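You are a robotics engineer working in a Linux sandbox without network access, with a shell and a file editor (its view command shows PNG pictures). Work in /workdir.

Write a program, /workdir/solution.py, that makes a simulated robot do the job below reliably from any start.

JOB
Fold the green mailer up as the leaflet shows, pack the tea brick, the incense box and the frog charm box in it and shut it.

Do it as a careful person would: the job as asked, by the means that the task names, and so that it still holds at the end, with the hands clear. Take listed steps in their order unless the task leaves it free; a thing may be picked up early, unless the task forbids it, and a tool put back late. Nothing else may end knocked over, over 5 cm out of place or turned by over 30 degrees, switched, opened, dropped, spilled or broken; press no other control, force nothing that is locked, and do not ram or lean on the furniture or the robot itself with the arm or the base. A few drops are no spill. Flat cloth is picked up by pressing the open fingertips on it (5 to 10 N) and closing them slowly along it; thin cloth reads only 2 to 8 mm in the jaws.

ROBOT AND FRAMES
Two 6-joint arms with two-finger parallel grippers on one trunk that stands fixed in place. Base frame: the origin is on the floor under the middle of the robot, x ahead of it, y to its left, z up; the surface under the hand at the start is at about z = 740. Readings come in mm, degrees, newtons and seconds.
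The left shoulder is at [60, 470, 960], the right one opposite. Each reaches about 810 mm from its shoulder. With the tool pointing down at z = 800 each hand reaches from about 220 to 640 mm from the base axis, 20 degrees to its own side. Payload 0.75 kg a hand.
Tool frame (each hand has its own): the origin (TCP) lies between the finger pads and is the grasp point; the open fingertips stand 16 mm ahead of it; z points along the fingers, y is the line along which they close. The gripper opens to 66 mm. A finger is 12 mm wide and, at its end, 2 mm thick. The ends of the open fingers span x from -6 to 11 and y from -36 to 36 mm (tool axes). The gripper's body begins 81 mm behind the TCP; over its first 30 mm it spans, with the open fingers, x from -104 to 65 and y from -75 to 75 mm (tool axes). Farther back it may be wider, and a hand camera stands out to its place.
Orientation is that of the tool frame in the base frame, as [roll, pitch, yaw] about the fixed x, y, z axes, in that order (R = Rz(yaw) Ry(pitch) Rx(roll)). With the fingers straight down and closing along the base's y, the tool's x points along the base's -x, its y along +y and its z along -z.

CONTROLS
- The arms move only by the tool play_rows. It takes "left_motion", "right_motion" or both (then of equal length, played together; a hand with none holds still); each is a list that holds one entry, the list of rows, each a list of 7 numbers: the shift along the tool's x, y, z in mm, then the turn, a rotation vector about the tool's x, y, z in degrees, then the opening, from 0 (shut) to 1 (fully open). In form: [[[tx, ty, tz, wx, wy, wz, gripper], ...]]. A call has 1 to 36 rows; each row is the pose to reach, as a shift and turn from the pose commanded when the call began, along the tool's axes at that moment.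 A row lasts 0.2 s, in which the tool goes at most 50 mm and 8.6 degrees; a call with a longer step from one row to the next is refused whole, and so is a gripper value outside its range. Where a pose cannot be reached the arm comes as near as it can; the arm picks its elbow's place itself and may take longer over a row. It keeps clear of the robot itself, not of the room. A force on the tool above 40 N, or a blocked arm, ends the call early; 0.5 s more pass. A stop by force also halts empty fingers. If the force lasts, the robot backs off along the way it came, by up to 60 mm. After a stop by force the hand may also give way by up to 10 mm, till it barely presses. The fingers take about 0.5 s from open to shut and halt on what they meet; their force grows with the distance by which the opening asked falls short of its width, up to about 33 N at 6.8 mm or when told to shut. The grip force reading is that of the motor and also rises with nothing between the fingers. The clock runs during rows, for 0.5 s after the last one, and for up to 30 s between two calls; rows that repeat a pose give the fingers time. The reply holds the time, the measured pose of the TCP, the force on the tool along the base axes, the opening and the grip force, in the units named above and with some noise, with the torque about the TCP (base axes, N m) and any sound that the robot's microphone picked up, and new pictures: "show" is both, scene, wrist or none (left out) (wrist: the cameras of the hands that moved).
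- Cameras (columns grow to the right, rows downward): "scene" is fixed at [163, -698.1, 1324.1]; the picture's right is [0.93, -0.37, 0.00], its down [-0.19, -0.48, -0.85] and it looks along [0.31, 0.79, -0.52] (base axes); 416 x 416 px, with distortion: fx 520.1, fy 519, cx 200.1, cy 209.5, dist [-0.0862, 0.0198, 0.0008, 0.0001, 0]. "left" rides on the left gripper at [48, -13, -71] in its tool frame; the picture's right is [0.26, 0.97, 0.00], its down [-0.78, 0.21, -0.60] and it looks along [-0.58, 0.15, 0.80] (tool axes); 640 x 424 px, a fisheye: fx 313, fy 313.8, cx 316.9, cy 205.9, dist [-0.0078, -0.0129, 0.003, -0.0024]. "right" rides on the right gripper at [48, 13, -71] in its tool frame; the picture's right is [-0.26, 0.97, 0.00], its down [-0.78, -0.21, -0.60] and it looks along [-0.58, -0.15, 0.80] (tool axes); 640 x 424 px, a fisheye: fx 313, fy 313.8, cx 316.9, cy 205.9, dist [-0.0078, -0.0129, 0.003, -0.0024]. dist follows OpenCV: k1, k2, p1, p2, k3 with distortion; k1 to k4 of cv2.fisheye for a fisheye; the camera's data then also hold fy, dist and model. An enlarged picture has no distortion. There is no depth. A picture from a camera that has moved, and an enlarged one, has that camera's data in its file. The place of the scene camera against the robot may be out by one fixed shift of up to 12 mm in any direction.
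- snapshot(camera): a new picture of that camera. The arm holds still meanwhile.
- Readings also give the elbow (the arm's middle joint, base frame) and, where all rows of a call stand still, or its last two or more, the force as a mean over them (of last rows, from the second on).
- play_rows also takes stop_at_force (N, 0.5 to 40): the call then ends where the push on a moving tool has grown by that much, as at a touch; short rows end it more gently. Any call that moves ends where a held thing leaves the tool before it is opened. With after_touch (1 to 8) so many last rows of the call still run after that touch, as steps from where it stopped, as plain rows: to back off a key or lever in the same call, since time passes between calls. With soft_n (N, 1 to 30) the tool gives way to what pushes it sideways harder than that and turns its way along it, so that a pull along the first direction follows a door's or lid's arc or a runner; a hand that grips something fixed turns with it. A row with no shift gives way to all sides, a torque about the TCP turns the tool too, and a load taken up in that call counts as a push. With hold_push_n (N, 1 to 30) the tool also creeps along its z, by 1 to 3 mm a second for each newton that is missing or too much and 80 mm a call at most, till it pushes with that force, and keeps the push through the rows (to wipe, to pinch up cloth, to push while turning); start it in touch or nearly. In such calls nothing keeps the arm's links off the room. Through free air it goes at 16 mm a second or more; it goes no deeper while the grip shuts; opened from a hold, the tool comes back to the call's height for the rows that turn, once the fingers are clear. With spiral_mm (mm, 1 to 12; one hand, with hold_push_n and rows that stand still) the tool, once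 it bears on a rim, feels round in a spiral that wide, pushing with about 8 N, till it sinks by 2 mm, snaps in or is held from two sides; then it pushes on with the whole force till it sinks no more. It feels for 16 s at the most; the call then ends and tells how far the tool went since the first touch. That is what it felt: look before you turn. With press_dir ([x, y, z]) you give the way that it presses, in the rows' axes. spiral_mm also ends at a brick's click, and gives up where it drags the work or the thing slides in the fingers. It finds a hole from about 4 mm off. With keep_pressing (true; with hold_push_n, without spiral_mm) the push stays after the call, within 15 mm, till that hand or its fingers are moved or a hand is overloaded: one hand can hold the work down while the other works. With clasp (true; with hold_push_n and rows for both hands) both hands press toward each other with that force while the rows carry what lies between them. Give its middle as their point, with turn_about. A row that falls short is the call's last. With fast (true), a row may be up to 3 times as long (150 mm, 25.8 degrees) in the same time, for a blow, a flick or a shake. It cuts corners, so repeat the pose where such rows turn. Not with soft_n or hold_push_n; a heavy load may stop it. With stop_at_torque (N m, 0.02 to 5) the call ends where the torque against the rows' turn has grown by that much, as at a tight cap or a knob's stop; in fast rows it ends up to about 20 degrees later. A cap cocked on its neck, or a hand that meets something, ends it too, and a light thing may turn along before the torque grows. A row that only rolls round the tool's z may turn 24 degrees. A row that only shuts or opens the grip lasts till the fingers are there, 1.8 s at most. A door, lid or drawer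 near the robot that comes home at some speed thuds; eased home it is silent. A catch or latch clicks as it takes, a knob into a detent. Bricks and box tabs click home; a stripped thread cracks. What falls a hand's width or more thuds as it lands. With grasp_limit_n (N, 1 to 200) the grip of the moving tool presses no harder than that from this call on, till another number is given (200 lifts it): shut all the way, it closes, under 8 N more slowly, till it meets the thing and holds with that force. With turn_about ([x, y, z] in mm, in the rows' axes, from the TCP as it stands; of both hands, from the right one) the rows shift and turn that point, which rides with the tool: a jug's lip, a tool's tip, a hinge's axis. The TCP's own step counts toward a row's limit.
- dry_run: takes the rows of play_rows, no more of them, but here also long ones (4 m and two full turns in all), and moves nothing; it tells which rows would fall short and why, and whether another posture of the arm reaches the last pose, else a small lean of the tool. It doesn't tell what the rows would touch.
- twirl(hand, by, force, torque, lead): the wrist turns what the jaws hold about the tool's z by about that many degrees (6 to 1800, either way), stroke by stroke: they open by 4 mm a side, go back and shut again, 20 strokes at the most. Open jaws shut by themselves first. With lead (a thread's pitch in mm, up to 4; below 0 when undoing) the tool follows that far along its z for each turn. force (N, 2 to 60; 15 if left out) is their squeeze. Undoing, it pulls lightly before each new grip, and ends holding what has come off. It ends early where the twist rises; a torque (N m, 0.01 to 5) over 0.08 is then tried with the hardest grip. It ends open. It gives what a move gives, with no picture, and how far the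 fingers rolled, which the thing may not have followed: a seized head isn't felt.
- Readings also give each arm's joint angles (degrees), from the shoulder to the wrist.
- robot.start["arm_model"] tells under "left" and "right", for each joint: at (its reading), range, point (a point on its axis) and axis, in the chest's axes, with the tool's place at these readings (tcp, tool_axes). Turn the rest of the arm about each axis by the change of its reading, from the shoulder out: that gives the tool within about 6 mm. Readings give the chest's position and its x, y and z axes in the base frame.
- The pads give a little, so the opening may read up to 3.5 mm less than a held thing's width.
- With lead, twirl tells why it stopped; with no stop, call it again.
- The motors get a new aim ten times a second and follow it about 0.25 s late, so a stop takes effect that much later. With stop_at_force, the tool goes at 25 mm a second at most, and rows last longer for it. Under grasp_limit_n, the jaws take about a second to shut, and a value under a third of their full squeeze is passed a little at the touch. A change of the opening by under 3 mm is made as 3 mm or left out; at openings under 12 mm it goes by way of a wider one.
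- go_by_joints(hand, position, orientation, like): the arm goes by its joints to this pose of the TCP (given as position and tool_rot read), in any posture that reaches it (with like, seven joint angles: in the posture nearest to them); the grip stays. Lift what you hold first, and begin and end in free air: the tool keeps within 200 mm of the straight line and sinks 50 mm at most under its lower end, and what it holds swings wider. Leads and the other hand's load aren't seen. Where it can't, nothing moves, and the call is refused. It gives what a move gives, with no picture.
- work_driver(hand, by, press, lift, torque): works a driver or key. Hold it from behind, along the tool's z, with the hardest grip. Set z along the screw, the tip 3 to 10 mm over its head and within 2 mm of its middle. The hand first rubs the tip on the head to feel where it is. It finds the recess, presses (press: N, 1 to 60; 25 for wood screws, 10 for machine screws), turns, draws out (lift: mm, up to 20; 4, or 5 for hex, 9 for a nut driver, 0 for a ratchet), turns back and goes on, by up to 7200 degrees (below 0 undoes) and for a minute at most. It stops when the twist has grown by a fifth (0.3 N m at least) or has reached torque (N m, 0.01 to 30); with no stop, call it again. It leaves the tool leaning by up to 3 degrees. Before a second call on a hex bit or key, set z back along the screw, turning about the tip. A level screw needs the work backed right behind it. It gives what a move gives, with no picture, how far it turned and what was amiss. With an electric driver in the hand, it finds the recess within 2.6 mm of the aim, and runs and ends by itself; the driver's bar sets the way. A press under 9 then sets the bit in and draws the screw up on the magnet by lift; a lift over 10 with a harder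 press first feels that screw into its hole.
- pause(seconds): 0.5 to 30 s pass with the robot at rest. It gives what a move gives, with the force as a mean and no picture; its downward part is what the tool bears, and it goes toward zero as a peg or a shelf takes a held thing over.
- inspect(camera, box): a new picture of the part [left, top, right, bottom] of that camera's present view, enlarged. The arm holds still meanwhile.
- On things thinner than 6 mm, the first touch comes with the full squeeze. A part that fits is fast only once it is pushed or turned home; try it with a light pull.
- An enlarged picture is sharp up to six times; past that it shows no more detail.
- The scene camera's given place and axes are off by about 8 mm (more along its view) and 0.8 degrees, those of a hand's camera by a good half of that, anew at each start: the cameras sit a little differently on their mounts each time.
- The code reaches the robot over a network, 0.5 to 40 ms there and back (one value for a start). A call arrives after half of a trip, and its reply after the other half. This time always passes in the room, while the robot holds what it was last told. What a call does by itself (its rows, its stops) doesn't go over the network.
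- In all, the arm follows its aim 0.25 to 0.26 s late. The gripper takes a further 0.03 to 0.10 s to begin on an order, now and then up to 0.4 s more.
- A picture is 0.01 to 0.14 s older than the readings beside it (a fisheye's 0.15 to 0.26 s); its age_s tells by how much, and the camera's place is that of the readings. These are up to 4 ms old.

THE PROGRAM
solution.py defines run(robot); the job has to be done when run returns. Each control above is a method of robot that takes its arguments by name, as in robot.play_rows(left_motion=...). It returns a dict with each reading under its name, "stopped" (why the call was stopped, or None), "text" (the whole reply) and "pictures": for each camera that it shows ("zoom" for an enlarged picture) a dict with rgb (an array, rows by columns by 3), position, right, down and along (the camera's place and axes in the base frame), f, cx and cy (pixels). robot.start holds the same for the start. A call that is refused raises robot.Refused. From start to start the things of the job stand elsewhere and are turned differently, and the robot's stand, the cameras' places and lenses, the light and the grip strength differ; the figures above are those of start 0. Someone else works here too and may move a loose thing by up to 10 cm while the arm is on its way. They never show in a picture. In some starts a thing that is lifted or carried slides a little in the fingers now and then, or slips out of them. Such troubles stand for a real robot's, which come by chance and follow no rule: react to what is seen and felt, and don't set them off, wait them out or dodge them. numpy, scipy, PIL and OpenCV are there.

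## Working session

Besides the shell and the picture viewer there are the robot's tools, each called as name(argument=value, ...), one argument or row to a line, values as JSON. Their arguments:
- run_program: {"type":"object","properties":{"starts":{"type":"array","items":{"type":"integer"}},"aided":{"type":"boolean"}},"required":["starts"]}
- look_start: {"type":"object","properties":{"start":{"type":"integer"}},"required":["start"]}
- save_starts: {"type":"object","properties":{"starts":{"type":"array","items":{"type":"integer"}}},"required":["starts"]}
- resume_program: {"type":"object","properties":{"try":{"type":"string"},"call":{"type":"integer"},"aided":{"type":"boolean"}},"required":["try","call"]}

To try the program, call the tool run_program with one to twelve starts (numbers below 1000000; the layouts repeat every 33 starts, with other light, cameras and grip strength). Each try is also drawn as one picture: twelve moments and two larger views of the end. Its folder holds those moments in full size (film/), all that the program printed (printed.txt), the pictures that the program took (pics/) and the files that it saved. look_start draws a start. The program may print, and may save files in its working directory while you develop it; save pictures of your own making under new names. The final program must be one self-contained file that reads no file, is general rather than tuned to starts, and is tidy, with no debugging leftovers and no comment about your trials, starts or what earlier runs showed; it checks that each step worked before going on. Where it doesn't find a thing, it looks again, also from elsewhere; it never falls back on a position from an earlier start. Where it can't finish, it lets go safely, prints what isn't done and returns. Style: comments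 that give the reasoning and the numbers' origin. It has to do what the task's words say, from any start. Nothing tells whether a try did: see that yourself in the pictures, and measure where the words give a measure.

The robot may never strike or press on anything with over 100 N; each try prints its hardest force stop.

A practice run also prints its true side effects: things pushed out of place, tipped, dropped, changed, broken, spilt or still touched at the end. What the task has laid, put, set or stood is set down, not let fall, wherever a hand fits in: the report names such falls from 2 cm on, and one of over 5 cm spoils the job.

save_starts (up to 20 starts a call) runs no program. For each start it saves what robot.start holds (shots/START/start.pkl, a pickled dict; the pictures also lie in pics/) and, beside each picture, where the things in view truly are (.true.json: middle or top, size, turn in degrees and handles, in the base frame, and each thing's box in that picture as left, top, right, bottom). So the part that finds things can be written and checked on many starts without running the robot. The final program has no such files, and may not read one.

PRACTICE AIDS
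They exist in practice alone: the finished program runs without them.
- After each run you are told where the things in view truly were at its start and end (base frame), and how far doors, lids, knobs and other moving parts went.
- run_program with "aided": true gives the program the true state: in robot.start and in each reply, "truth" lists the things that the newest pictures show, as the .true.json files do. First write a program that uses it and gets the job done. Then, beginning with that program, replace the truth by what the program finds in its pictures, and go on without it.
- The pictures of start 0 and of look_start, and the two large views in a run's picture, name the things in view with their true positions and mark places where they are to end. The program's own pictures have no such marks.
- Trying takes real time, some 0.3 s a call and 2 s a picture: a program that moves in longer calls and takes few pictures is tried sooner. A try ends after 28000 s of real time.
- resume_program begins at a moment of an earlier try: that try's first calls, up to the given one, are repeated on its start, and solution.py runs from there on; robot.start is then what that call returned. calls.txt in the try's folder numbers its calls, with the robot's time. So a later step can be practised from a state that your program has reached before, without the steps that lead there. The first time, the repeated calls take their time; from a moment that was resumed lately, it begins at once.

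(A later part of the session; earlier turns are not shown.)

run_program(
  starts=[50,52,54,56,58,60,62,64,65],
  aided=true,
)

```text
start 50: the program ran to its end; ended at 2045 s after 706 calls; force stops 0; side effects: none; picture: runs/110_start50/film.png
truly, at the start (base frame, mm): green mailer middle [382.0, -42.0, 741.0], turned -116.0 degrees; tea brick middle [390.0, 269.0, 748.0], turned 23.0 degrees; green mailer inside top [385.0, -43.0, 743.0], turned -116.0 degrees; incense box middle [407.0, -293.0, 748.0], turned 151.0 degrees; frog charm box middle [547.0, -289.0, 748.0], turned -166.0 degrees; green mailer left front ear middle [355.0, 91.0, 741.0], turned to -0.0 degrees (shut 90.0, open 0.0); green mailer left outer wall middle [435.0, 68.0, 741.0], turned to -0.0 degrees (shut 90.0, open 0.0); green mailer front wall middle [307.0, -5.0, 741.0], turned to 0.0 degrees (shut 90.0, open 0.0); green mailer left wall top middle [452.0, 101.0, 741.0], turned to -0.0 degrees (shut 90.0, open 0.0); green mailer left inner wall middle [467.0, 133.0, 741.0], turned to -0.0 degrees (shut 90.0, open 0.0); green mailer right inner wall middle [296.0, -217.0, 741.0], turned to -0.0 degrees (shut 90.0, open 0.0); green mailer right wall top middle [312.0, -184.0, 741.0], turned to -0.0 degrees (shut 90.0, open 0.0); green mailer right outer wall middle [328.0, -151.0, 741.0], turned to -0.0 degrees (shut 90.0, open 0.0); green mailer right back ear middle [409.0, -174.0, 741.0], turned to 0.0 degrees (shut 90.0, open 0.0); green mailer left back ear middle [503.0, 19.0, 741.0], turned to 0.0 degrees (shut 90.0, open 0.0); green mailer right lid wing middle [486.0, -206.0, 741.0], turned to 0.0 degrees (shut 90.0, open 0.0)
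truly, at the end (base frame, mm): green mailer right wall top middle [398.0, -81.0, 808.0], turned to 94.8 degrees (shut 90.0, open 0.0); green mailer left wall top middle [399.0, 90.0, 808.0], turned to 94.8 degrees (shut 90.0, open 0.0); green mailer right outer wall middle [398.0, -84.0, 775.0], turned to 89.6 degrees (shut 90.0, open 0.0); green mailer right lid wing middle [400.0, -72.0, 782.0], turned to 91.3 degrees (shut 90.0, open 0.0); green mailer left outer wall middle [399.0, 93.0, 775.0], turned to 89.6 degrees (shut 90.0, open 0.0); green mailer right inner wall middle [398.0, -77.0, 775.0], turned to 84.6 degrees (shut 90.0, open 0.0); green mailer left lid wing middle [401.0, 80.0, 782.0], turned to 92.9 degrees (shut 90.0, open 0.0); green mailer left inner wall middle [399.0, 86.0, 775.0], turned to 84.5 degrees (shut 90.0, open 0.0); green mailer lid middle [398.0, 5.0, 806.0], turned to 91.5 degrees (shut 90.0, open 0.0); green mailer front wall middle [347.0, 5.0, 775.0], turned to 89.2 degrees (shut 90.0, open 0.0); green mailer tuck flap middle [350.0, 5.0, 774.0], turned to 88.1 degrees (shut 90.0, open 0.0); green mailer back wall middle [448.0, 4.0, 775.0], turned to 91.1 degrees (shut 90.0, open 0.0); white mug lid middle [395.0, 440.0, 755.0], turned -90.0 degrees; steel infuser middle [395.0, 530.0, 760.0], turned -90.0 degrees; clear cover middle [540.0, 515.0, 796.0], turned -90.0 degrees; small yellow cup middle [410.0, -550.0, 759.0], turned -90.0 degrees
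truly, parts that move: green mailer left front ear turns from 90 (shut) to 0 (open) degrees: -0 at the start, -25.4 to 172 on the way, 89.4 at the end; green mailer left outer wall turns from 90 (shut) to 0 (open) degrees: -0 at the start, -0.2 to 90.6 on the way, 89.6 at the end; green mailer front wall turns from 90 (shut) to 0 (open) degrees: 0 at the start, 0 to 147.9 on the way, 89.2 at the end; green mailer left wall top turns from 90 (shut) to 0 (open) degrees: -0 at the start, -0.2 to 102 on the way, 94.8 at the end; green mailer left inner wall turns from 90 (shut) to 0 (open) degrees: -0 at the start, -0 to 113 on the way, 84.5 at the end; green mailer right inner wall turns from 90 (shut) to 0 (open) degrees: -0 at the start, -0 to 111.3 on the way, 84.6 at the end; green mailer right wall top turns from 90 (shut) to 0 (open) degrees: -0 at the start, -0.3 to 111.1 on the way, 94.8 at the end; green mailer right outer wall turns from 90 (shut) to 0 (open) degrees: -0 at the start, -0 to 90.4 on the way, 89.6 at the end
END 706 2044.6

start 52: the program ran to its end; ended at 1922 s after 658 calls; force stops 0; side effects: none; picture: runs/110_start52/film.png
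truly, at the start (base frame, mm): green mailer middle [334.0, 112.0, 741.0], turned -82.0 degrees; tea brick middle [537.0, 318.0, 748.0], turned 61.0 degrees; green mailer inside top [338.0, 112.0, 743.0], turned -82.0 degrees; incense box middle [431.0, -199.0, 748.0], turned 112.0 degrees; frog charm box middle [615.0, -218.0, 748.0], turned 35.0 degrees; green mailer right inner wall middle [362.0, -81.0, 741.0], turned to -0.0 degrees (shut 90.0, open 0.0); green mailer right wall top middle [357.0, -46.0, 741.0], turned to -0.0 degrees (shut 90.0, open 0.0); green mailer right outer wall middle [351.0, -9.0, 741.0], turned to -0.0 degrees (shut 90.0, open 0.0); green mailer right front ear middle [268.0, -6.0, 741.0], turned to -0.0 degrees (shut 90.0, open 0.0); green mailer left outer wall middle [316.0, 232.0, 741.0], turned to -0.0 degrees (shut 90.0, open 0.0); green mailer left back ear middle [400.0, 230.0, 741.0], turned to 0.0 degrees (shut 90.0, open 0.0); green mailer left wall top middle [311.0, 269.0, 741.0], turned to -0.0 degrees (shut 90.0, open 0.0); green mailer right back ear middle [431.0, 18.0, 741.0], turned to 0.0 degrees (shut 90.0, open 0.0); green mailer left inner wall middle [306.0, 304.0, 741.0], turned to -0.0 degrees (shut 90.0, open 0.0); green mailer left front ear middle [237.0, 206.0, 741.0], turned to -0.0 degrees (shut 90.0, open 0.0); green mailer back wall middle [417.0, 124.0, 741.0], turned to -0.0 degrees (shut 90.0, open 0.0)
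truly, at the end (base frame, mm): green mailer right wall top middle [407.0, -93.0, 808.0], turned to 94.8 degrees (shut 90.0, open 0.0); green mailer left wall top middle [417.0, 77.0, 808.0], turned to 94.8 degrees (shut 90.0, open 0.0); green mailer right outer wall middle [407.0, -97.0, 775.0], turned to 89.6 degrees (shut 90.0, open 0.0); green mailer right lid wing middle [409.0, -84.0, 782.0], turned to 93.1 degrees (shut 90.0, open 0.0); green mailer right inner wall middle [407.0, -89.0, 775.0], turned to 84.5 degrees (shut 90.0, open 0.0); green mailer left outer wall middle [417.0, 80.0, 775.0], turned to 89.6 degrees (shut 90.0, open 0.0); green mailer left lid wing middle [418.0, 69.0, 782.0], turned to 89.1 degrees (shut 90.0, open 0.0); green mailer left inner wall middle [416.0, 73.0, 775.0], turned to 84.6 degrees (shut 90.0, open 0.0); green mailer lid middle [412.0, -8.0, 806.0], turned to 91.5 degrees (shut 90.0, open 0.0); small yellow cup middle [360.0, -400.0, 759.0], turned -90.0 degrees; green mailer front wall middle [361.0, -5.0, 775.0], turned to 89.2 degrees (shut 90.0, open 0.0); green mailer tuck flap middle [364.0, -5.0, 774.0], turned to 88.1 degrees (shut 90.0, open 0.0); small teal cup middle [450.0, -400.0, 759.0], turned -90.0 degrees; green mailer back wall middle [461.0, -11.0, 775.0], turned to 91.1 degrees (shut 90.0, open 0.0); small white cup middle [540.0, -400.0, 759.0], turned -90.0 degrees; stepped side middle [475.0, -490.0, 811.0], turned -90.0 degrees
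truly, parts that move: green mailer right inner wall turns from 90 (shut) to 0 (open) degrees: -0 at the start, -0 to 111.2 on the way, 84.5 at the end; green mailer right wall top turns from 90 (shut) to 0 (open) degrees: -0 at the start, -0.7 to 114.8 on the way, 94.8 at the end; green mailer right outer wall turns from 90 (shut) to 0 (open) degrees: -0 at the start, -0 to 90.4 on the way, 89.6 at the end; green mailer right front ear turns from 90 (shut) to 0 (open) degrees: -0 at the start, -24.2 to 171.9 on the way, 89.4 at the end; green mailer left outer wall turns from 90 (shut) to 0 (open) degrees: -0 at the start, -0 to 90.6 on the way, 89.6 at the end; green mailer left back ear turns from 90 (shut) to 0 (open) degrees: 0 at the start, -33.2 to 168.4 on the way, 89.5 at the end; green mailer left wall top turns from 90 (shut) to 0 (open) degrees: -0 at the start, -0.1 to 95.1 on the way, 94.8 at the end; green mailer right back ear turns from 90 (shut) to 0 (open) degrees: 0 at the start, -33.2 to 168.9 on the way, 89.5 at the end
END 658 1922.2

start 54: the program ran to its end; ended at 2139 s after 737 calls; force stops 0; side effects: none; picture: runs/110_start54/film.png
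truly, at the start (base frame, mm): green mailer middle [312.0, 101.0, 741.0], turned -119.0 degrees; tea brick middle [530.0, 280.0, 748.0], turned 147.0 degrees; green mailer inside top [315.0, 99.0, 743.0], turned -119.0 degrees; incense box middle [390.0, -233.0, 748.0], turned -118.0 degrees; frog charm box middle [506.0, -216.0, 748.0], turned -59.0 degrees; green mailer left outer wall middle [370.0, 208.0, 741.0], turned to -0.0 degrees (shut 90.0, open 0.0); green mailer left wall top middle [388.0, 241.0, 741.0], turned to -0.0 degrees (shut 90.0, open 0.0); green mailer left back ear middle [436.0, 156.0, 741.0], turned to 0.0 degrees (shut 90.0, open 0.0); green mailer left inner wall middle [405.0, 272.0, 741.0], turned to -0.0 degrees (shut 90.0, open 0.0); green mailer left front ear middle [291.0, 235.0, 741.0], turned to -0.0 degrees (shut 90.0, open 0.0); green mailer right back ear middle [332.0, -32.0, 741.0], turned to 0.0 degrees (shut 90.0, open 0.0); green mailer back wall middle [385.0, 61.0, 741.0], turned to -0.0 degrees (shut 90.0, open 0.0); green mailer right lid wing middle [408.0, -67.0, 741.0], turned to 0.0 degrees (shut 90.0, open 0.0); green mailer front wall middle [238.0, 142.0, 741.0], turned to 0.0 degrees (shut 90.0, open 0.0); green mailer left lid wing middle [506.0, 111.0, 741.0], turned to 0.0 degrees (shut 90.0, open 0.0); green mailer right wall top middle [235.0, -38.0, 741.0], turned to -0.0 degrees (shut 90.0, open 0.0)
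truly, at the end (base frame, mm): green mailer right wall top middle [394.0, -90.0, 808.0], turned to 94.8 degrees (shut 90.0, open 0.0); green mailer left wall top middle [394.0, 80.0, 808.0], turned to 94.8 degrees (shut 90.0, open 0.0); green mailer right outer wall middle [394.0, -93.0, 775.0], turned to 89.6 degrees (shut 90.0, open 0.0); green mailer right lid wing middle [396.0, -81.0, 782.0], turned to 92.0 degrees (shut 90.0, open 0.0); green mailer right inner wall middle [394.0, -86.0, 775.0], turned to 84.5 degrees (shut 90.0, open 0.0); green mailer left outer wall middle [394.0, 84.0, 775.0], turned to 89.6 degrees (shut 90.0, open 0.0); green mailer left lid wing middle [396.0, 70.0, 782.0], turned to 94.4 degrees (shut 90.0, open 0.0); green mailer left inner wall middle [394.0, 77.0, 775.0], turned to 84.6 degrees (shut 90.0, open 0.0); green mailer lid middle [394.0, -5.0, 806.0], turned to 91.5 degrees (shut 90.0, open 0.0); green mailer front wall middle [343.0, -5.0, 775.0], turned to 89.2 degrees (shut 90.0, open 0.0); green mailer tuck flap middle [346.0, -5.0, 774.0], turned to 88.1 degrees (shut 90.0, open 0.0); green mailer back wall middle [444.0, -5.0, 775.0], turned to 91.1 degrees (shut 90.0, open 0.0); small yellow cup middle [310.0, -450.0, 759.0], turned -90.0 degrees; small teal cup middle [400.0, -450.0, 759.0], turned -90.0 degrees; small white cup middle [490.0, -450.0, 759.0], turned -90.0 degrees; stepped side middle [425.0, -540.0, 811.0], turned -90.0 degrees
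truly, parts that move: green mailer left outer wall turns from 90 (shut) to 0 (open) degrees: -0 at the start, -0.1 to 90.5 on the way, 89.6 at the end; green mailer left wall top turns from 90 (shut) to 0 (open) degrees: -0 at the start, -0.4 to 98.3 on the way, 94.8 at the end; green mailer left back ear turns from 90 (shut) to 0 (open) degrees: 0 at the start, -30.8 to 172 on the way, 89.5 at the end; green mailer left inner wall turns from 90 (shut) to 0 (open) degrees: -0 at the start, -0 to 112.1 on the way, 84.6 at the end; green mailer left front ear turns from 90 (shut) to 0 (open) degrees: -0 at the start, -27.1 to 172 on the way, 89.4 at the end; green mailer right back ear turns from 90 (shut) to 0 (open) degrees: 0 at the start, -30.8 to 170.9 on the way, 89.5 at the end; green mailer back wall turns from 90 (shut) to 0 (open) degrees: -0 at the start, -0 to 149.7 on the way, 91.1 at the end; green mailer right lid wing turns from 90 (shut) to 0 (open) degrees: 0 at the start, -0.5 to 168.7 on the way, 92 at the end
END 737 2139.0

start 56: the program ran to its end; ended at 2715 s after 931 calls; force stops 1, the hardest at 41 N; side effects: none; picture: runs/110_start56/film.png
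truly, at the start (base frame, mm): green mailer middle [365.0, 117.0, 741.0], turned -81.0 degrees; tea brick middle [466.0, 354.0, 748.0], turned -22.0 degrees; green mailer inside top [369.0, 118.0, 743.0], turned -81.0 degrees; incense box middle [575.0, -132.0, 748.0], turned 123.0 degrees; frog charm box middle [525.0, -42.0, 748.0], turned -141.0 degrees; green mailer left back ear middle [430.0, 236.0, 741.0], turned to 0.0 degrees (shut 90.0, open 0.0); green mailer right inner wall middle [394.0, -75.0, 741.0], turned to -0.0 degrees (shut 90.0, open 0.0); green mailer right wall top middle [389.0, -40.0, 741.0], turned to -0.0 degrees (shut 90.0, open 0.0); green mailer right outer wall middle [383.0, -3.0, 741.0], turned to -0.0 degrees (shut 90.0, open 0.0); green mailer right front ear middle [299.0, -1.0, 741.0], turned to -0.0 degrees (shut 90.0, open 0.0); green mailer left lid wing middle [514.0, 243.0, 741.0], turned to 0.0 degrees (shut 90.0, open 0.0); green mailer left outer wall middle [347.0, 238.0, 741.0], turned to -0.0 degrees (shut 90.0, open 0.0); green mailer left wall top middle [341.0, 274.0, 741.0], turned to -0.0 degrees (shut 90.0, open 0.0); green mailer left inner wall middle [336.0, 310.0, 741.0], turned to -0.0 degrees (shut 90.0, open 0.0); green mailer back wall middle [448.0, 130.0, 741.0], turned to -0.0 degrees (shut 90.0, open 0.0); green mailer lid middle [529.0, 142.0, 741.0], turned to -0.0 degrees (shut 90.0, open 0.0)
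truly, at the end (base frame, mm): green mailer left wall top middle [391.0, 86.0, 808.0], turned to 94.8 degrees (shut 90.0, open 0.0); green mailer right wall top middle [377.0, -84.0, 808.0], turned to 94.8 degrees (shut 90.0, open 0.0); green mailer left outer wall middle [391.0, 90.0, 775.0], turned to 89.6 degrees (shut 90.0, open 0.0); green mailer left lid wing middle [392.0, 77.0, 782.0], turned to 92.5 degrees (shut 90.0, open 0.0); green mailer left inner wall middle [390.0, 82.0, 775.0], turned to 84.6 degrees (shut 90.0, open 0.0); green mailer right outer wall middle [377.0, -87.0, 775.0], turned to 89.6 degrees (shut 90.0, open 0.0); green mailer right lid wing middle [380.0, -75.0, 782.0], turned to 92.5 degrees (shut 90.0, open 0.0); green mailer right inner wall middle [377.0, -80.0, 775.0], turned to 84.5 degrees (shut 90.0, open 0.0); small yellow cup middle [360.0, -350.0, 759.0], turned -90.0 degrees; small teal cup middle [450.0, -350.0, 759.0], turned -90.0 degrees; green mailer lid middle [384.0, 1.0, 806.0], turned to 91.5 degrees (shut 90.0, open 0.0); green mailer front wall middle [333.0, 5.0, 775.0], turned to 89.2 degrees (shut 90.0, open 0.0); green mailer tuck flap middle [336.0, 5.0, 774.0], turned to 88.1 degrees (shut 90.0, open 0.0); green mailer back wall middle [434.0, -3.0, 775.0], turned to 91.1 degrees (shut 90.0, open 0.0); small white cup middle [540.0, -350.0, 759.0], turned -90.0 degrees; stepped side middle [475.0, -440.0, 811.0], turned -90.0 degrees
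truly, parts that move: green mailer left back ear turns from 90 (shut) to 0 (open) degrees: 0 at the start, -31.4 to 171.6 on the way, 89.5 at the end; green mailer right inner wall turns from 90 (shut) to 0 (open) degrees: -0 at the start, -0 to 110.8 on the way, 84.5 at the end; green mailer right wall top turns from 90 (shut) to 0 (open) degrees: -0 at the start, -1 to 112.1 on the way, 94.8 at the end; green mailer right outer wall turns from 90 (shut) to 0 (open) degrees: -0 at the start, -0.1 to 90.4 on the way, 89.6 at the end; green mailer right front ear turns from 90 (shut) to 0 (open) degrees: -0 at the start, -27.3 to 171.1 on the way, 89.4 at the end; green mailer left lid wing turns from 90 (shut) to 0 (open) degrees: 0 at the start, 0 to 169 on the way, 92.5 at the end; green mailer left outer wall turns from 90 (shut) to 0 (open) degrees: -0 at the start, -0 to 90.6 on the way, 89.6 at the end; green mailer left wall top turns from 90 (shut) to 0 (open) degrees: -0 at the start, -0.2 to 95.1 on the way, 94.8 at the end
END 931 2715.3

start 58: the program ran to its end; ended at 1912 s after 661 calls; force stops 0; side effects: none; picture: runs/110_start58/film.png
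truly, at the start (base frame, mm): green mailer middle [298.0, 32.0, 741.0], turned -69.0 degrees; tea brick middle [406.0, 322.0, 748.0], turned -40.0 degrees; green mailer inside top [302.0, 33.0, 743.0], turned -69.0 degrees; incense box middle [542.0, -233.0, 748.0], turned 124.0 degrees; frog charm box middle [325.0, -260.0, 748.0], turned 68.0 degrees; green mailer left back ear middle [336.0, 161.0, 741.0], turned to 0.0 degrees (shut 90.0, open 0.0); green mailer left outer wall middle [254.0, 145.0, 741.0], turned to -0.0 degrees (shut 90.0, open 0.0); green mailer back wall middle [376.0, 62.0, 741.0], turned to -0.0 degrees (shut 90.0, open 0.0); green mailer left wall top middle [240.0, 180.0, 741.0], turned to -0.0 degrees (shut 90.0, open 0.0); green mailer left lid wing middle [416.0, 186.0, 741.0], turned to 0.0 degrees (shut 90.0, open 0.0); green mailer lid middle [453.0, 92.0, 741.0], turned to -0.0 degrees (shut 90.0, open 0.0); green mailer left inner wall middle [227.0, 213.0, 741.0], turned to -0.0 degrees (shut 90.0, open 0.0); green mailer left front ear middle [182.0, 102.0, 741.0], turned to -0.0 degrees (shut 90.0, open 0.0); green mailer front wall middle [220.0, 1.0, 741.0], turned to 0.0 degrees (shut 90.0, open 0.0); green mailer right back ear middle [414.0, -38.0, 741.0], turned to 0.0 degrees (shut 90.0, open 0.0); green mailer right front ear middle [260.0, -98.0, 741.0], turned to -0.0 degrees (shut 90.0, open 0.0)
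truly, at the end (base frame, mm): green mailer right wall top middle [391.0, -88.0, 808.0], turned to 94.8 degrees (shut 90.0, open 0.0); green mailer left wall top middle [405.0, 82.0, 808.0], turned to 94.8 degrees (shut 90.0, open 0.0); green mailer right outer wall middle [391.0, -91.0, 775.0], turned to 89.6 degrees (shut 90.0, open 0.0); green mailer right lid wing middle [394.0, -79.0, 782.0], turned to 92.3 degrees (shut 90.0, open 0.0); green mailer left outer wall middle [406.0, 85.0, 775.0], turned to 89.6 degrees (shut 90.0, open 0.0); green mailer right inner wall middle [392.0, -84.0, 775.0], turned to 84.6 degrees (shut 90.0, open 0.0); green mailer left lid wing middle [407.0, 72.0, 782.0], turned to 93.2 degrees (shut 90.0, open 0.0); green mailer left inner wall middle [405.0, 78.0, 775.0], turned to 84.5 degrees (shut 90.0, open 0.0); green mailer lid middle [399.0, -3.0, 806.0], turned to 91.5 degrees (shut 90.0, open 0.0); green mailer front wall middle [348.0, 1.0, 775.0], turned to 89.2 degrees (shut 90.0, open 0.0); green mailer tuck flap middle [351.0, 1.0, 774.0], turned to 88.1 degrees (shut 90.0, open 0.0); green mailer back wall middle [448.0, -7.0, 775.0], turned to 91.1 degrees (shut 90.0, open 0.0); white mug lid middle [295.0, 490.0, 755.0], turned -90.0 degrees; small teal cup middle [400.0, -500.0, 759.0], turned -90.0 degrees; small yellow cup middle [310.0, -500.0, 759.0], turned -90.0 degrees; small white cup middle [490.0, -500.0, 759.0], turned -90.0 degrees
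truly, parts that move: green mailer left back ear turns from 90 (shut) to 0 (open) degrees: 0 at the start, -28.8 to 172 on the way, 89.5 at the end; green mailer left outer wall turns from 90 (shut) to 0 (open) degrees: -0 at the start, -0 to 90.4 on the way, 89.6 at the end; green mailer back wall turns from 90 (shut) to 0 (open) degrees: -0 at the start, -0 to 149.1 on the way, 91.1 at the end; green mailer left wall top turns from 90 (shut) to 0 (open) degrees: -0 at the start, -0.6 to 110.3 on the way, 94.8 at the end; green mailer left lid wing turns from 90 (shut) to 0 (open) degrees: 0 at the start, 0 to 171.1 on the way, 93.2 at the end; green mailer lid turns from 90 (shut) to 0 (open) degrees: -0 at the start, -2 to 91.5 on the way, 91.5 at the end; green mailer left inner wall turns from 90 (shut) to 0 (open) degrees: -0 at the start, -0 to 112.6 on the way, 84.5 at the end; green mailer left front ear turns from 90 (shut) to 0 (open) degrees: -0 at the start, -28.4 to 171.7 on the way, 89.4 at the end
END 661 1911.5

start 60: the program ran to its end; ended at 1872 s after 647 calls; force stops 0; side effects: none; picture: runs/110_start60/film.png
truly, at the start (base frame, mm): green mailer middle [345.0, -12.0, 741.0], turned -78.0 degrees; tea brick middle [569.0, 204.0, 748.0], turned 139.0 degrees; green mailer inside top [349.0, -11.0, 743.0], turned -78.0 degrees; incense box middle [384.0, -419.0, 748.0], turned 80.0 degrees; frog charm box middle [473.0, -330.0, 748.0], turned -123.0 degrees; green mailer right inner wall middle [387.0, -202.0, 741.0], turned to -0.0 degrees (shut 90.0, open 0.0); green mailer left front ear middle [242.0, 75.0, 741.0], turned to -0.0 degrees (shut 90.0, open 0.0); green mailer right wall top middle [379.0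, -167.0, 741.0], turned to -0.0 degrees (shut 90.0, open 0.0); green mailer left outer wall middle [319.0, 107.0, 741.0], turned to -0.0 degrees (shut 90.0, open 0.0); green mailer left wall top middle [311.0, 143.0, 741.0], turned to -0.0 degrees (shut 90.0, open 0.0); green mailer right outer wall middle [371.0, -131.0, 741.0], turned to -0.0 degrees (shut 90.0, open 0.0); green mailer front wall middle [263.0, -30.0, 741.0], turned to 0.0 degrees (shut 90.0, open 0.0); green mailer right front ear middle [287.0, -134.0, 741.0], turned to -0.0 degrees (shut 90.0, open 0.0); green mailer left inner wall middle [303.0, 178.0, 741.0], turned to -0.0 degrees (shut 90.0, open 0.0); green mailer left back ear middle [403.0, 110.0, 741.0], turned to 0.0 degrees (shut 90.0, open 0.0); green mailer right back ear middle [449.0, -99.0, 741.0], turned to 0.0 degrees (shut 90.0, open 0.0)
truly, at the end (base frame, mm): green mailer right wall top middle [397.0, -90.0, 808.0], turned to 94.8 degrees (shut 90.0, open 0.0); green mailer left wall top middle [408.0, 80.0, 808.0], turned to 94.9 degrees (shut 90.0, open 0.0); green mailer right outer wall middle [397.0, -93.0, 775.0], turned to 89.6 degrees (shut 90.0, open 0.0); green mailer right lid wing middle [399.0, -81.0, 782.0], turned to 92.5 degrees (shut 90.0, open 0.0); green mailer right inner wall middle [397.0, -86.0, 775.0], turned to 84.5 degrees (shut 90.0, open 0.0); green mailer left outer wall middle [408.0, 84.0, 775.0], turned to 89.6 degrees (shut 90.0, open 0.0); green mailer left lid wing middle [409.0, 72.0, 782.0], turned to 90.6 degrees (shut 90.0, open 0.0); green mailer left inner wall middle [407.0, 76.0, 775.0], turned to 84.5 degrees (shut 90.0, open 0.0); green mailer lid middle [402.0, -5.0, 806.0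], turned to 91.5 degrees (shut 90.0, open 0.0); green mailer front wall middle [351.0, -2.0, 775.0], turned to 89.2 degrees (shut 90.0, open 0.0); green mailer tuck flap middle [354.0, -2.0, 774.0], turned to 88.1 degrees (shut 90.0, open 0.0); green mailer back wall middle [452.0, -8.0, 775.0], turned to 91.1 degrees (shut 90.0, open 0.0); white mug lid middle [345.0, 440.0, 755.0], turned -90.0 degrees; clear cover middle [490.0, 515.0, 796.0], turned -90.0 degrees; steel infuser middle [345.0, 530.0, 760.0], turned -90.0 degrees; small yellow cup middle [360.0, -550.0, 759.0], turned -90.0 degrees
truly, parts that move: green mailer right inner wall turns from 90 (shut) to 0 (open) degrees: -0 at the start, -0 to 106.3 on the way, 84.5 at the end; green mailer left front ear turns from 90 (shut) to 0 (open) degrees: -0 at the start, -27.5 to 172 on the way, 89.4 at the end; green mailer right wall top turns from 90 (shut) to 0 (open) degrees: -0 at the start, -0.2 to 99.1 on the way, 94.8 at the end; green mailer left outer wall turns from 90 (shut) to 0 (open) degrees: -0 at the start, -0 to 90.5 on the way, 89.6 at the end; green mailer left wall top turns from 90 (shut) to 0 (open) degrees: -0 at the start, -0.9 to 113.4 on the way, 94.9 at the end; green mailer right outer wall turns from 90 (shut) to 0 (open) degrees: -0 at the start, -0.1 to 90.4 on the way, 89.6 at the end; green mailer front wall turns from 90 (shut) to 0 (open) degrees: 0 at the start, 0 to 148.7 on the way, 89.2 at the end; green mailer right front ear turns from 90 (shut) to 0 (open) degrees: -0 at the start, -27.5 to 171.7 on the way, 89.4 at the end
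END 647 1871.9

start 62: the program ran to its end; ended at 1918 s after 684 calls; force stops 0; side effects: none; picture: runs/110_start62/film.png
truly, at the start (base frame, mm): green mailer middle [355.0, -64.0, 741.0], turned -130.0 degrees; tea brick middle [488.0, 185.0, 748.0], turned 100.0 degrees; green mailer inside top [358.0, -67.0, 743.0], turned -130.0 degrees; incense box middle [417.0, -330.0, 748.0], turned 8.0 degrees; frog charm box middle [538.0, -345.0, 748.0], turned -56.0 degrees; green mailer right lid wing middle [417.0, -248.0, 741.0], turned to 0.0 degrees (shut 90.0, open 0.0); green mailer left front ear middle [360.0, 71.0, 741.0], turned to -0.0 degrees (shut 90.0, open 0.0); green mailer front wall middle [291.0, -10.0, 741.0], turned to 0.0 degrees (shut 90.0, open 0.0); green mailer left outer wall middle [433.0, 29.0, 741.0], turned to -0.0 degrees (shut 90.0, open 0.0); green mailer left wall top middle [457.0, 58.0, 741.0], turned to -0.0 degrees (shut 90.0, open 0.0); small teal cup middle [450.0, -550.0, 759.0], turned -90.0 degrees; small yellow cup middle [360.0, -550.0, 759.0], turned -90.0 degrees; green mailer right back ear middle [350.0, -199.0, 741.0], turned to 0.0 degrees (shut 90.0, open 0.0); green mailer left inner wall middle [480.0, 85.0, 741.0], turned to -0.0 degrees (shut 90.0, open 0.0); green mailer left back ear middle [487.0, -35.0, 741.0], turned to 0.0 degrees (shut 90.0, open 0.0); green mailer back wall middle [420.0, -118.0, 741.0], turned to -0.0 degrees (shut 90.0, open 0.0)
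truly, at the end (base frame, mm): green mailer left wall top middle [392.0, 91.0, 809.0], turned to 87.4 degrees (shut 90.0, open 0.0); green mailer right wall top middle [405.0, -79.0, 808.0], turned to 94.8 degrees (shut 90.0, open 0.0); green mailer right outer wall middle [406.0, -82.0, 775.0], turned to 89.6 degrees (shut 90.0, open 0.0); green mailer left outer wall middle [392.0, 95.0, 775.0], turned to 89.6 degrees (shut 90.0, open 0.0); green mailer right lid wing middle [407.0, -69.0, 782.0], turned to 93.6 degrees (shut 90.0, open 0.0); green mailer right inner wall middle [405.0, -75.0, 775.0], turned to 84.5 degrees (shut 90.0, open 0.0); green mailer left lid wing middle [395.0, 81.0, 782.0], turned to 94.2 degrees (shut 90.0, open 0.0); green mailer left inner wall middle [392.0, 88.0, 776.0], turned to 92.0 degrees (shut 90.0, open 0.0); green mailer lid middle [399.0, 6.0, 806.0], turned to 91.5 degrees (shut 90.0, open 0.0); green mailer front wall middle [348.0, 2.0, 775.0], turned to 89.2 degrees (shut 90.0, open 0.0); green mailer tuck flap middle [351.0, 3.0, 774.0], turned to 88.1 degrees (shut 90.0, open 0.0); green mailer back wall middle [448.0, 10.0, 775.0], turned to 91.1 degrees (shut 90.0, open 0.0); white mug lid middle [345.0, 440.0, 755.0], turned -90.0 degrees; clear cover middle [490.0, 515.0, 796.0], turned -90.0 degrees; steel infuser middle [345.0, 530.0, 760.0], turned -90.0 degrees; small yellow cup middle [360.0, -550.0, 759.0], turned -90.0 degrees
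truly, parts that move: green mailer right lid wing turns from 90 (shut) to 0 (open) degrees: 0 at the start, 0 to 167.6 on the way, 93.6 at the end; green mailer left front ear turns from 90 (shut) to 0 (open) degrees: -0 at the start, -26.8 to 172 on the way, 89.5 at the end; green mailer front wall turns from 90 (shut) to 0 (open) degrees: 0 at the start, 0 to 148.4 on the way, 89.2 at the end; green mailer left outer wall turns from 90 (shut) to 0 (open) degrees: -0 at the start, -0.5 to 90.4 on the way, 89.6 at the end; green mailer left wall top turns from 90 (shut) to 0 (open) degrees: -0 at the start, -0.5 to 108.4 on the way, 87.4 at the end; green mailer right back ear turns from 90 (shut) to 0 (open) degrees: 0 at the start, -30.1 to 168.2 on the way, 89.5 at the end; green mailer left inner wall turns from 90 (shut) to 0 (open) degrees: -0 at the start, -0 to 113 on the way, 92 at the end; green mailer left back ear turns from 90 (shut) to 0 (open) degrees: 0 at the start, -30.1 to 169.5 on the way, 89.5 at the end
END 684 1917.8

start 64: the program ran to its end; ended at 2501 s after 849 calls; force stops 0; side effects: none; picture: runs/110_start64/film.png
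truly, at the start (base frame, mm): green mailer middle [263.0, -39.0, 741.0], turned -94.0 degrees; tea brick middle [399.0, 332.0, 748.0], turned -1.0 degrees; green mailer inside top [267.0, -39.0, 743.0], turned -94.0 degrees; incense box middle [431.0, -293.0, 748.0], turned -68.0 degrees; frog charm box middle [527.0, -231.0, 748.0], turned 134.0 degrees; green mailer right lid wing middle [422.0, -151.0, 741.0], turned to 0.0 degrees (shut 90.0, open 0.0); green mailer right back ear middle [338.0, -151.0, 741.0], turned to 0.0 degrees (shut 90.0, open 0.0); green mailer right wall top middle [253.0, -197.0, 741.0], turned to -0.0 degrees (shut 90.0, open 0.0); green mailer right inner wall middle [251.0, -233.0, 741.0], turned to -0.0 degrees (shut 90.0, open 0.0); green mailer right outer wall middle [255.0, -161.0, 741.0], turned to -0.0 degrees (shut 90.0, open 0.0); green mailer lid middle [429.0, -49.0, 741.0], turned to -0.0 degrees (shut 90.0, open 0.0); green mailer back wall middle [347.0, -44.0, 741.0], turned to -0.0 degrees (shut 90.0, open 0.0); green mailer left outer wall middle [270.0, 83.0, 741.0], turned to -0.0 degrees (shut 90.0, open 0.0); green mailer tuck flap middle [507.0, -54.0, 741.0], turned to -0.0 degrees (shut 90.0, open 0.0); green mailer left back ear middle [352.0, 63.0, 741.0], turned to 0.0 degrees (shut 90.0, open 0.0); green mailer left wall top middle [273.0, 120.0, 741.0], turned to -0.0 degrees (shut 90.0, open 0.0)
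truly, at the end (base frame, mm): green mailer middle [360.0, -52.0, 741.0], turned -155.0 degrees; tea brick middle [383.0, -53.0, 751.0], turned 114.0 degrees; green mailer inside top [361.0, -56.0, 743.0], turned -155.0 degrees; incense box middle [328.0, -71.0, 751.0], turned -67.0 degrees; frog charm box middle [380.0, -60.0, 768.0], turned 113.0 degrees; green mailer tuck flap middle [369.0, -71.0, 915.0], turned to 71.7 degrees (shut 90.0, open 0.0); green mailer lid middle [381.0, -98.0, 857.0], turned to 1.0 degrees (shut 90.0, open 0.0); green mailer right lid wing middle [295.0, -112.0, 857.0], turned to 73.4 degrees (shut 90.0, open 0.0); green mailer right wall top middle [283.0, -89.0, 808.0], turned to 92.4 degrees (shut 90.0, open 0.0); green mailer left lid wing middle [448.0, -40.0, 857.0], turned to 71.6 degrees (shut 90.0, open 0.0); green mailer back wall middle [381.0, -98.0, 775.0], turned to 89.8 degrees (shut 90.0, open 0.0); green mailer right inner wall middle [286.0, -87.0, 776.0], turned to 86.9 degrees (shut 90.0, open 0.0); green mailer right outer wall middle [280.0, -90.0, 775.0], turned to 89.6 degrees (shut 90.0, open 0.0); green mailer left wall top middle [437.0, -16.0, 808.0], turned to 94.8 degrees (shut 90.0, open 0.0); green mailer front wall middle [338.0, -7.0, 775.0], turned to 89.6 degrees (shut 90.0, open 0.0); green mailer left outer wall middle [440.0, -14.0, 775.0], turned to 89.6 degrees (shut 90.0, open 0.0)
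truly, parts that move: green mailer right lid wing turns from 90 (shut) to 0 (open) degrees: 0 at the start, -1.3 to 169.3 on the way, 73.4 at the end; green mailer right back ear turns from 90 (shut) to 0 (open) degrees: 0 at the start, -31.9 to 171.8 on the way, 89.4 at the end; green mailer right wall top turns from 90 (shut) to 0 (open) degrees: -0 at the start, -0.3 to 99.2 on the way, 92.4 at the end; green mailer right inner wall turns from 90 (shut) to 0 (open) degrees: -0 at the start, -0 to 111.4 on the way, 86.9 at the end; green mailer right outer wall turns from 90 (shut) to 0 (open) degrees: -0 at the start, -0.1 to 90.4 on the way, 89.6 at the end; green mailer lid turns from 90 (shut) to 0 (open) degrees: -0 at the start, -4.5 to 13 on the way, 1 at the end; green mailer back wall turns from 90 (shut) to 0 (open) degrees: -0 at the start, -0 to 150 on the way, 89.8 at the end; green mailer left outer wall turns from 90 (shut) to 0 (open) degrees: -0 at the start, -0 to 90.5 on the way, 89.6 at the end
FAIL 849 Trouble('shutting the lid')

start 65: the program ran to its end; ended at 1957 s after 675 calls; force stops 0; side effects: none; picture: runs/110_start65/film.png
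truly, at the start (base frame, mm): green mailer middle [338.0, -20.0, 741.0], turned -52.0 degrees; tea brick middle [390.0, 294.0, 748.0], turned 169.0 degrees; green mailer inside top [341.0, -17.0, 743.0], turned -52.0 degrees; incense box middle [584.0, -216.0, 748.0], turned 17.0 degrees; frog charm box middle [373.0, -249.0, 748.0], turned -164.0 degrees; green mailer left back ear middle [337.0, 116.0, 741.0], turned to 0.0 degrees (shut 90.0, open 0.0); green mailer right front ear middle [340.0, -155.0, 741.0], turned to -0.0 degrees (shut 90.0, open 0.0); green mailer left outer wall middle [263.0, 76.0, 741.0], turned to -0.0 degrees (shut 90.0, open 0.0); green mailer left lid wing middle [406.0, 163.0, 741.0], turned to 0.0 degrees (shut 90.0, open 0.0); green mailer left wall top middle [240.0, 105.0, 741.0], turned to -0.0 degrees (shut 90.0, open 0.0); green mailer front wall middle [273.0, -71.0, 741.0], turned to 0.0 degrees (shut 90.0, open 0.0); green mailer back wall middle [404.0, 33.0, 741.0], turned to -0.0 degrees (shut 90.0, open 0.0); green mailer left inner wall middle [218.0, 133.0, 741.0], turned to -0.0 degrees (shut 90.0, open 0.0); green mailer right outer wall middle [414.0, -115.0, 741.0], turned to -0.0 degrees (shut 90.0, open 0.0); green mailer right wall top middle [437.0, -144.0, 741.0], turned to -0.0 degrees (shut 90.0, open 0.0); green mailer lid middle [469.0, 84.0, 741.0], turned to -0.0 degrees (shut 90.0, open 0.0)
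truly, at the end (base frame, mm): green mailer right wall top middle [388.0, -84.0, 808.0], turned to 94.8 degrees (shut 90.0, open 0.0); green mailer left wall top middle [389.0, 86.0, 808.0], turned to 94.8 degrees (shut 90.0, open 0.0); green mailer right outer wall middle [388.0, -88.0, 775.0], turned to 89.6 degrees (shut 90.0, open 0.0); green mailer right lid wing middle [390.0, -76.0, 782.0], turned to 91.0 degrees (shut 90.0, open 0.0); green mailer right inner wall middle [388.0, -80.0, 775.0], turned to 84.6 degrees (shut 90.0, open 0.0); green mailer left outer wall middle [389.0, 89.0, 775.0], turned to 89.6 degrees (shut 90.0, open 0.0); green mailer left lid wing middle [391.0, 78.0, 782.0], turned to 90.9 degrees (shut 90.0, open 0.0); green mailer left inner wall middle [389.0, 82.0, 775.0], turned to 84.5 degrees (shut 90.0, open 0.0); green mailer lid middle [389.0, 1.0, 806.0], turned to 91.5 degrees (shut 90.0, open 0.0); green mailer front wall middle [338.0, 1.0, 775.0], turned to 89.2 degrees (shut 90.0, open 0.0); green mailer tuck flap middle [341.0, 1.0, 774.0], turned to 88.1 degrees (shut 90.0, open 0.0); green mailer back wall middle [439.0, 1.0, 775.0], turned to 91.1 degrees (shut 90.0, open 0.0); small yellow cup middle [360.0, -500.0, 759.0], turned -90.0 degrees; white mug lid middle [345.0, 490.0, 755.0], turned -90.0 degrees; small teal cup middle [450.0, -500.0, 759.0], turned -90.0 degrees; small white cup middle [540.0, -500.0, 759.0], turned -90.0 degrees
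truly, parts that move: green mailer left back ear turns from 90 (shut) to 0 (open) degrees: 0 at the start, -30.2 to 171.1 on the way, 89.5 at the end; green mailer right front ear turns from 90 (shut) to 0 (open) degrees: -0 at the start, -29.1 to 172 on the way, 89.4 at the end; green mailer left outer wall turns from 90 (shut) to 0 (open) degrees: -0 at the start, -7.6 to 90.6 on the way, 89.6 at the end; green mailer left lid wing turns from 90 (shut) to 0 (open) degrees: 0 at the start, 0 to 169.1 on the way, 90.9 at the end; green mailer left wall top turns from 90 (shut) to 0 (open) degrees: -0 at the start, -0.3 to 105.5 on the way, 94.8 at the end; green mailer front wall turns from 90 (shut) to 0 (open) degrees: 0 at the start, 0 to 149.5 on the way, 89.2 at the end; green mailer back wall turns from 90 (shut) to 0 (open) degrees: -0 at the start, -0 to 149.6 on the way, 91.1 at the end; green mailer left inner wall turns from 90 (shut) to 0 (open) degrees: -0 at the start, -0 to 111.3 on the way, 84.5 at the end
END 675 1957.0
```

```bash
cd /workdir; python3 dev/retry.py runs/110_start*; grep -v 'press \[' runs/110_start64/trace.txt | sed -n '/mark pack/,$p' | cut -c1-190 | head -90
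```

```text
110_start50
110_start52
110_start54
   282 T:the right hand cannot make its stroke') @stand_back_wall,push_over
   287 again standing the back wall up -1 s0 #1
110_start56
   152 again lifting the front wall -1 s0 #1
   294 again folding the ears in 1 s0 #1
   324 again folding the ears in 1 s0 #2
   546 T:a move was cut short: stopped in row 11 (right hand): the for @roll_side,roll_over
   556 again raising the side walls and r -1 s1 #1
   619 again raising the side walls and r -1 s2 #1
110_start58
   226 T:the left hand cannot make its stroke') @fold_ear,prepare
   232 again folding the ears in 1 s0 #1
110_start60
   157 again raising the back wall 1 s0 #1
110_start62
   295 T:the right hand cannot make its stroke') @stand_back_wall,push_over
   301 again standing the back wall up -1 s0 #1
110_start64
   130 again lifting the front wall -1 s0 #1
   273 again folding the ears in 1 s0 #1
   731 again shutting the lid -1 s0 #1
   849 again shutting the lid -1 s0 #2
   849 T:the mailer lies out of reach') @slide
   849 T:sliding the mailer into place') @keep_in_place,place_blank
   849 again shutting the lid -1 s0 #3
   849 T:shutting the lid') @trial,close_lid
110_start65
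   255 again folding the ears in 1 s0 #1
608 == mark pack t 1787.7
610 look 2 0 mis 0 d 1.2 -0.8 -0.5
610 # folding the tuck flap 1 stage 0 [0] m 411 -7 0 
610      choose (180, 0, 30) 29.8
610      choose (-90, 0, -46) 5.1
613    front held at -43 214 233 miss -0.2 -0.7 3.0 F 0 -0 -0 gap 65.5 | oF -1 1 20 | m 406.6 -6.2 -3.0 1.0 front=90 T-=93 I-=87
614 look 1 0 mis 0 d 0.8 -1.1 -0.4
616    pinched at 46 45 199 miss -1.4 -0.6 -0.1 F -3 1 -2 gap 1.7 | oF -1 1 21 | m 406.6 -6.2 -3.0 1.0 lid=-1 tuck=5
617    rolled at 19 46 157 miss -0.9 0.3 3.5 F -4 6 4 gap 2.0 | oF -2 1 20 | m 406.8 -6.2 -2.7 0.0 lid=4 tuck=108
625 look 2 0 mis 0 d 0.9 -0.8 -0.6 tuck=55
625 # folding the tuck flap 1 stage 1 [1] m 413 -11 -2 lid=1 tuck=56
625 == mark tuck t 1827.0
625 # folding the wings 1 stage 0 [0] m 413 -11 -2 
625 # sliding the mailer into place 1 stage 0 [0] m 413 -11 -2 
625      slide [-8. 83. 75.] [ 0.  -1.  -0.2]
628      slide [ -8. -83.  75.] [ 0.   1.  -0.2]
634    slid at -33 88 76 miss -3.8 -4.3 1.2 F 3 -4 13 gap 32.8 | oF 7 -2 12 | m 401.7 -5.3 -2.2 0.0 
643 look 2 0 mis 0 d 1.4 -1.0 -0.4
643 # sliding the mailer into place 1 stage 0 [1] m 411 -10 -0 W-=-1
643      slide [-8. 83. 75.] [ 0.  -1.  -0.2]
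646      slide [ -8. -83.  75.] [ 0.   1.  -0.2]
652    slid at -27 90 75 miss -3.6 -2.7 -0.4 F 3 -1 14 gap 31.9 | oF 9 -2 11 | m 401.7 -6.7 -1.0 0.0 
661 look 2 0 mis 0 d 1.0 -1.0 -0.3
661 # sliding the mailer into place 1 stage 0 [2] m 416 -14 4 
661      slide [-8. 83. 75.] [ 0.  -1.  -0.2]
664      slide [ -8. -83.  75.] [ 0.   1.  -0.2]
670    slid at -21 98 76 miss 0.0 -1.7 1.4 F 6 -7 13 gap 33.3 | oF 7 -2 12 | m 395.0 -1.3 0.7 0.0 
679 look 2 0 mis 0 d 0.8 -0.6 -0.5
679 # sliding the mailer into place 1 stage 1 [3] m 402 -5 1 
687 look 1 0 mis 0 d 1.1 -0.1 -0.7
687      choose (90, 0, 70) 25.5
690    wing at 46 42 118 miss -1.5 -0.3 -2.7 F -3 1 0 gap 10.4 | oF -0 1 25 | m 393.0 -2.4 2.0 3.0 lid=-2 W+=167 T-=95 I-=84
693 LOOK 1 0 mis 0 d 1.2 -3.8 -0.5 W+=99 WRONG W+=91+8
693 # folding the wings 1 stage 1 [1] m 400 -9 2 W+=91
693 # folding the wings -1 stage 0 [0] m 400 -9 2 
706 look 1 0 mis 0 d 1.8 -0.1 -0.8
706      choose (90, 0, 70) 25.1
709    wing at 48 43 119 miss -0.9 1.0 -1.3 F -1 -0 -2 gap 9.3 | oF 1 -0 20 | m 392.0 -2.6 2.0 0.0 W-=169
712 look 1 0 mis 0 d 1.6 -0.6 -0.8 W-=92
712 # folding the wings -1 stage 1 [1] m 400 -6 2 W-=93
712 == mark wings t 2092.6
712 # shutting the lid -1 stage 0 [0, 0] m 400 -6 2 
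712      choose (90, 0, 20, -10) 23.2
715    carried at 11 -6 131 miss 24.9 4.1 24.4 F 13 -1 10 gap 39.7 | oF 1 2 21 | m 385.8 -5.1 -0.1 0.0 lid=10 tuck=136
716    entered at 11 -6 131 miss 40.5 3.9 46.7 F 20 2 22 gap 37.4 | oF -0 2 24 | m 382.3 -6.1 -1.1 1.0 back=91 tuck=145
717    down at -10 -1 102 miss 40.2 9.2 29.6 F 14 7 18 gap 66.1 | oF -7 -1 25 | m 372.4 -7.1 -4.3 0.0 lid=8 tuck=92
719    pressed at -10 -1 100 miss 40.1 9.4 28.1 F 18 -2 24 gap 66.1 | oF -6 0 24 | m 371.9 -7.0 -4.4 0.0 
731 LOOK 2 0 mis 0 d 0.9 -0.3 -0.3 lid=-1 tuck=81 WRONG W+=73+22 W-=81+10
731 # shutting the lid -1 stage 0 [1, 0] m 336 -7 0 lid=-0 tuck=82 W+=73 W-=81
731 # sliding the mailer into place -1 stage 0 [0] m 336 -7 0 
731      slide [-8. 83. 75.] [ 0.  -1.  -0.2]
734      slide [ -8. -83.  75.] [ 0.   1.  -0.2]
740    slid at 51 91 76 miss -1.4 1.2 1.1 F -6 1 14 gap 31.9 | oF -3 -1 2 | m 344.7 12.0 -16.1 0.0 T-=94 I-=86
749 LOOK 2 0 mis 0 d 1.4 -0.1 -0.1 WRONG W+=77+18
749 # sliding the mailer into place 1 stage 0 [1] m 355 12 -16 back=89 W+=77
749      slide [-8. 83. 75.] [ 0.  -1.  -0.2]
752      slide [ -8. -83.  75.] [ 0.   1.  -0.2]
758    slid at 11 77 76 miss -0.7 -1.3 0.9 F -3 -1 10 gap 32.2 | oF -2 -1 -0 | m 351.3 14.0 -16.1 0.0 W+=82
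767 LOOK 2 0 mis 0 d 1.7 -0.2 -0.0 WRONG W+=78+17
767 # sliding the mailer into place 1 stage 0 [2] m 367 44 -13 W+=78
767      slide [-8. 83. 75.] [ 0.  -1.  -0.2]
770      slide [ -8. -83.  75.] [ 0.   1.  -0.2]
776    slid at 12 41 76 miss 0.1 -1.6 0.9 F -2 4 13 gap 32.5 | oF -4 -2 0 | m 377.3 5.3 -6.2 0.0 
785 LOOK 2 0 mis 0 d 0.9 -0.6 -0.3 WRONG W+=78+17
785 # sliding the mailer into place 1 stage 0 [3] m 386 8 -5 
785      slide [-8. 83. 75.] [ 0.  -1.  -0.2]
788      slide [ -8. -83.  75.] [ 0.   1.  -0.2]
794    slid at -4 75 76 miss -0.5 -0.3 0.9 F -2 3 10 gap 31.3 | oF -3 -2 1 | m 381.7 6.0 -4.2 0.0 
803 LOOK 2 0 mis 0 d 1.1 -0.6 -0.3 WRONG W+=78+17
803 # sliding the mailer into place 1 stage 0 [4] m 390 8 -4 
803      slide [-8. 83. 75.] [ 0.  -1.  -0.2]
806      slide [ -8. -83.  75.] [ 0.   1.  -0.2]
812    slid at -8 73 76 miss -0.3 -1.0 0.8 F 1 5 11 gap 31.6 | oF -2 -1 0 | m 385.0 4.7 -3.2 0.0 
821 LOOK 2 0 mis 0 d 1.1 -0.6 -0.3 WRONG W+=78+16
821 # sliding the mailer into place 1 stage 0 [5] m 392 10 -3 
828 LOOK 1 0 mis 0 d 1.3 -1.0 -0.4 WRONG W+=78+16
828      choose (-90, 0, 20, -10) 28.0
830    carried at 12 -6 128 miss 26.1 3.6 21.4 F 13 -2 11 gap 38.0 | oF 1 2 20 | m 381.7 12.0 -4.7 0.0 back=91 lid=12 tuck=137 W+=85
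831 ! ['stopped in row 4 (right hand): the held thing left the tool; the commanded pose is now the measured one']
834    entered at -7 -6 103 miss 22.3 4.3 18.3 F 10 3 12 gap 36.2 | oF -5 -1 3 | m 347.8 16.0 -23.3 1.0 tuck=155
835    down at -31 -4 86 miss 19.5 5.9 13.5 F 7 4 18 gap 63.8 | oF -4 -1 1 | m 333.8 22.8 -21.6 0.0 lid=-4 tuck=136 W-=71
837    pressed at -31 -4 86 miss 19.7 5.8 13.5 F 7 2 33 gap 63.5 | oF -3 -1 2 | m 333.8 22.8 -21.6 0.0 
849 LOOK 2 0 mis 0 d 0.6 -0.7 0.0 lid=1 tuck=72 W-=74 WRONG W+=72+22
849 # shutting the lid -1 stage 0 [2, 0] m 367 -56 -64 lid=1 tuck=72 W+=72 W-=73
849 # sliding the mailer into place -1 stage 0 [0] m 367 -56 -64 
849 TROUBLE Trouble('the mailer lies out of reach') ['<lambda>:1941', 'slide:1297']
849 # sliding the mailer into place 1 stage 0 [1] m 367 -56 -64 
849 TROUBLE Trouble('the mailer lies out of reach') ['<lambda>:1941', 'slide:1297']
849 # sliding the mailer into place 1 stage 0 [2] m 367 -56 -64 
849 TROUBLE Trouble('the mailer lies out of reach') ['<lambda>:1941', 'slide:1297']
```

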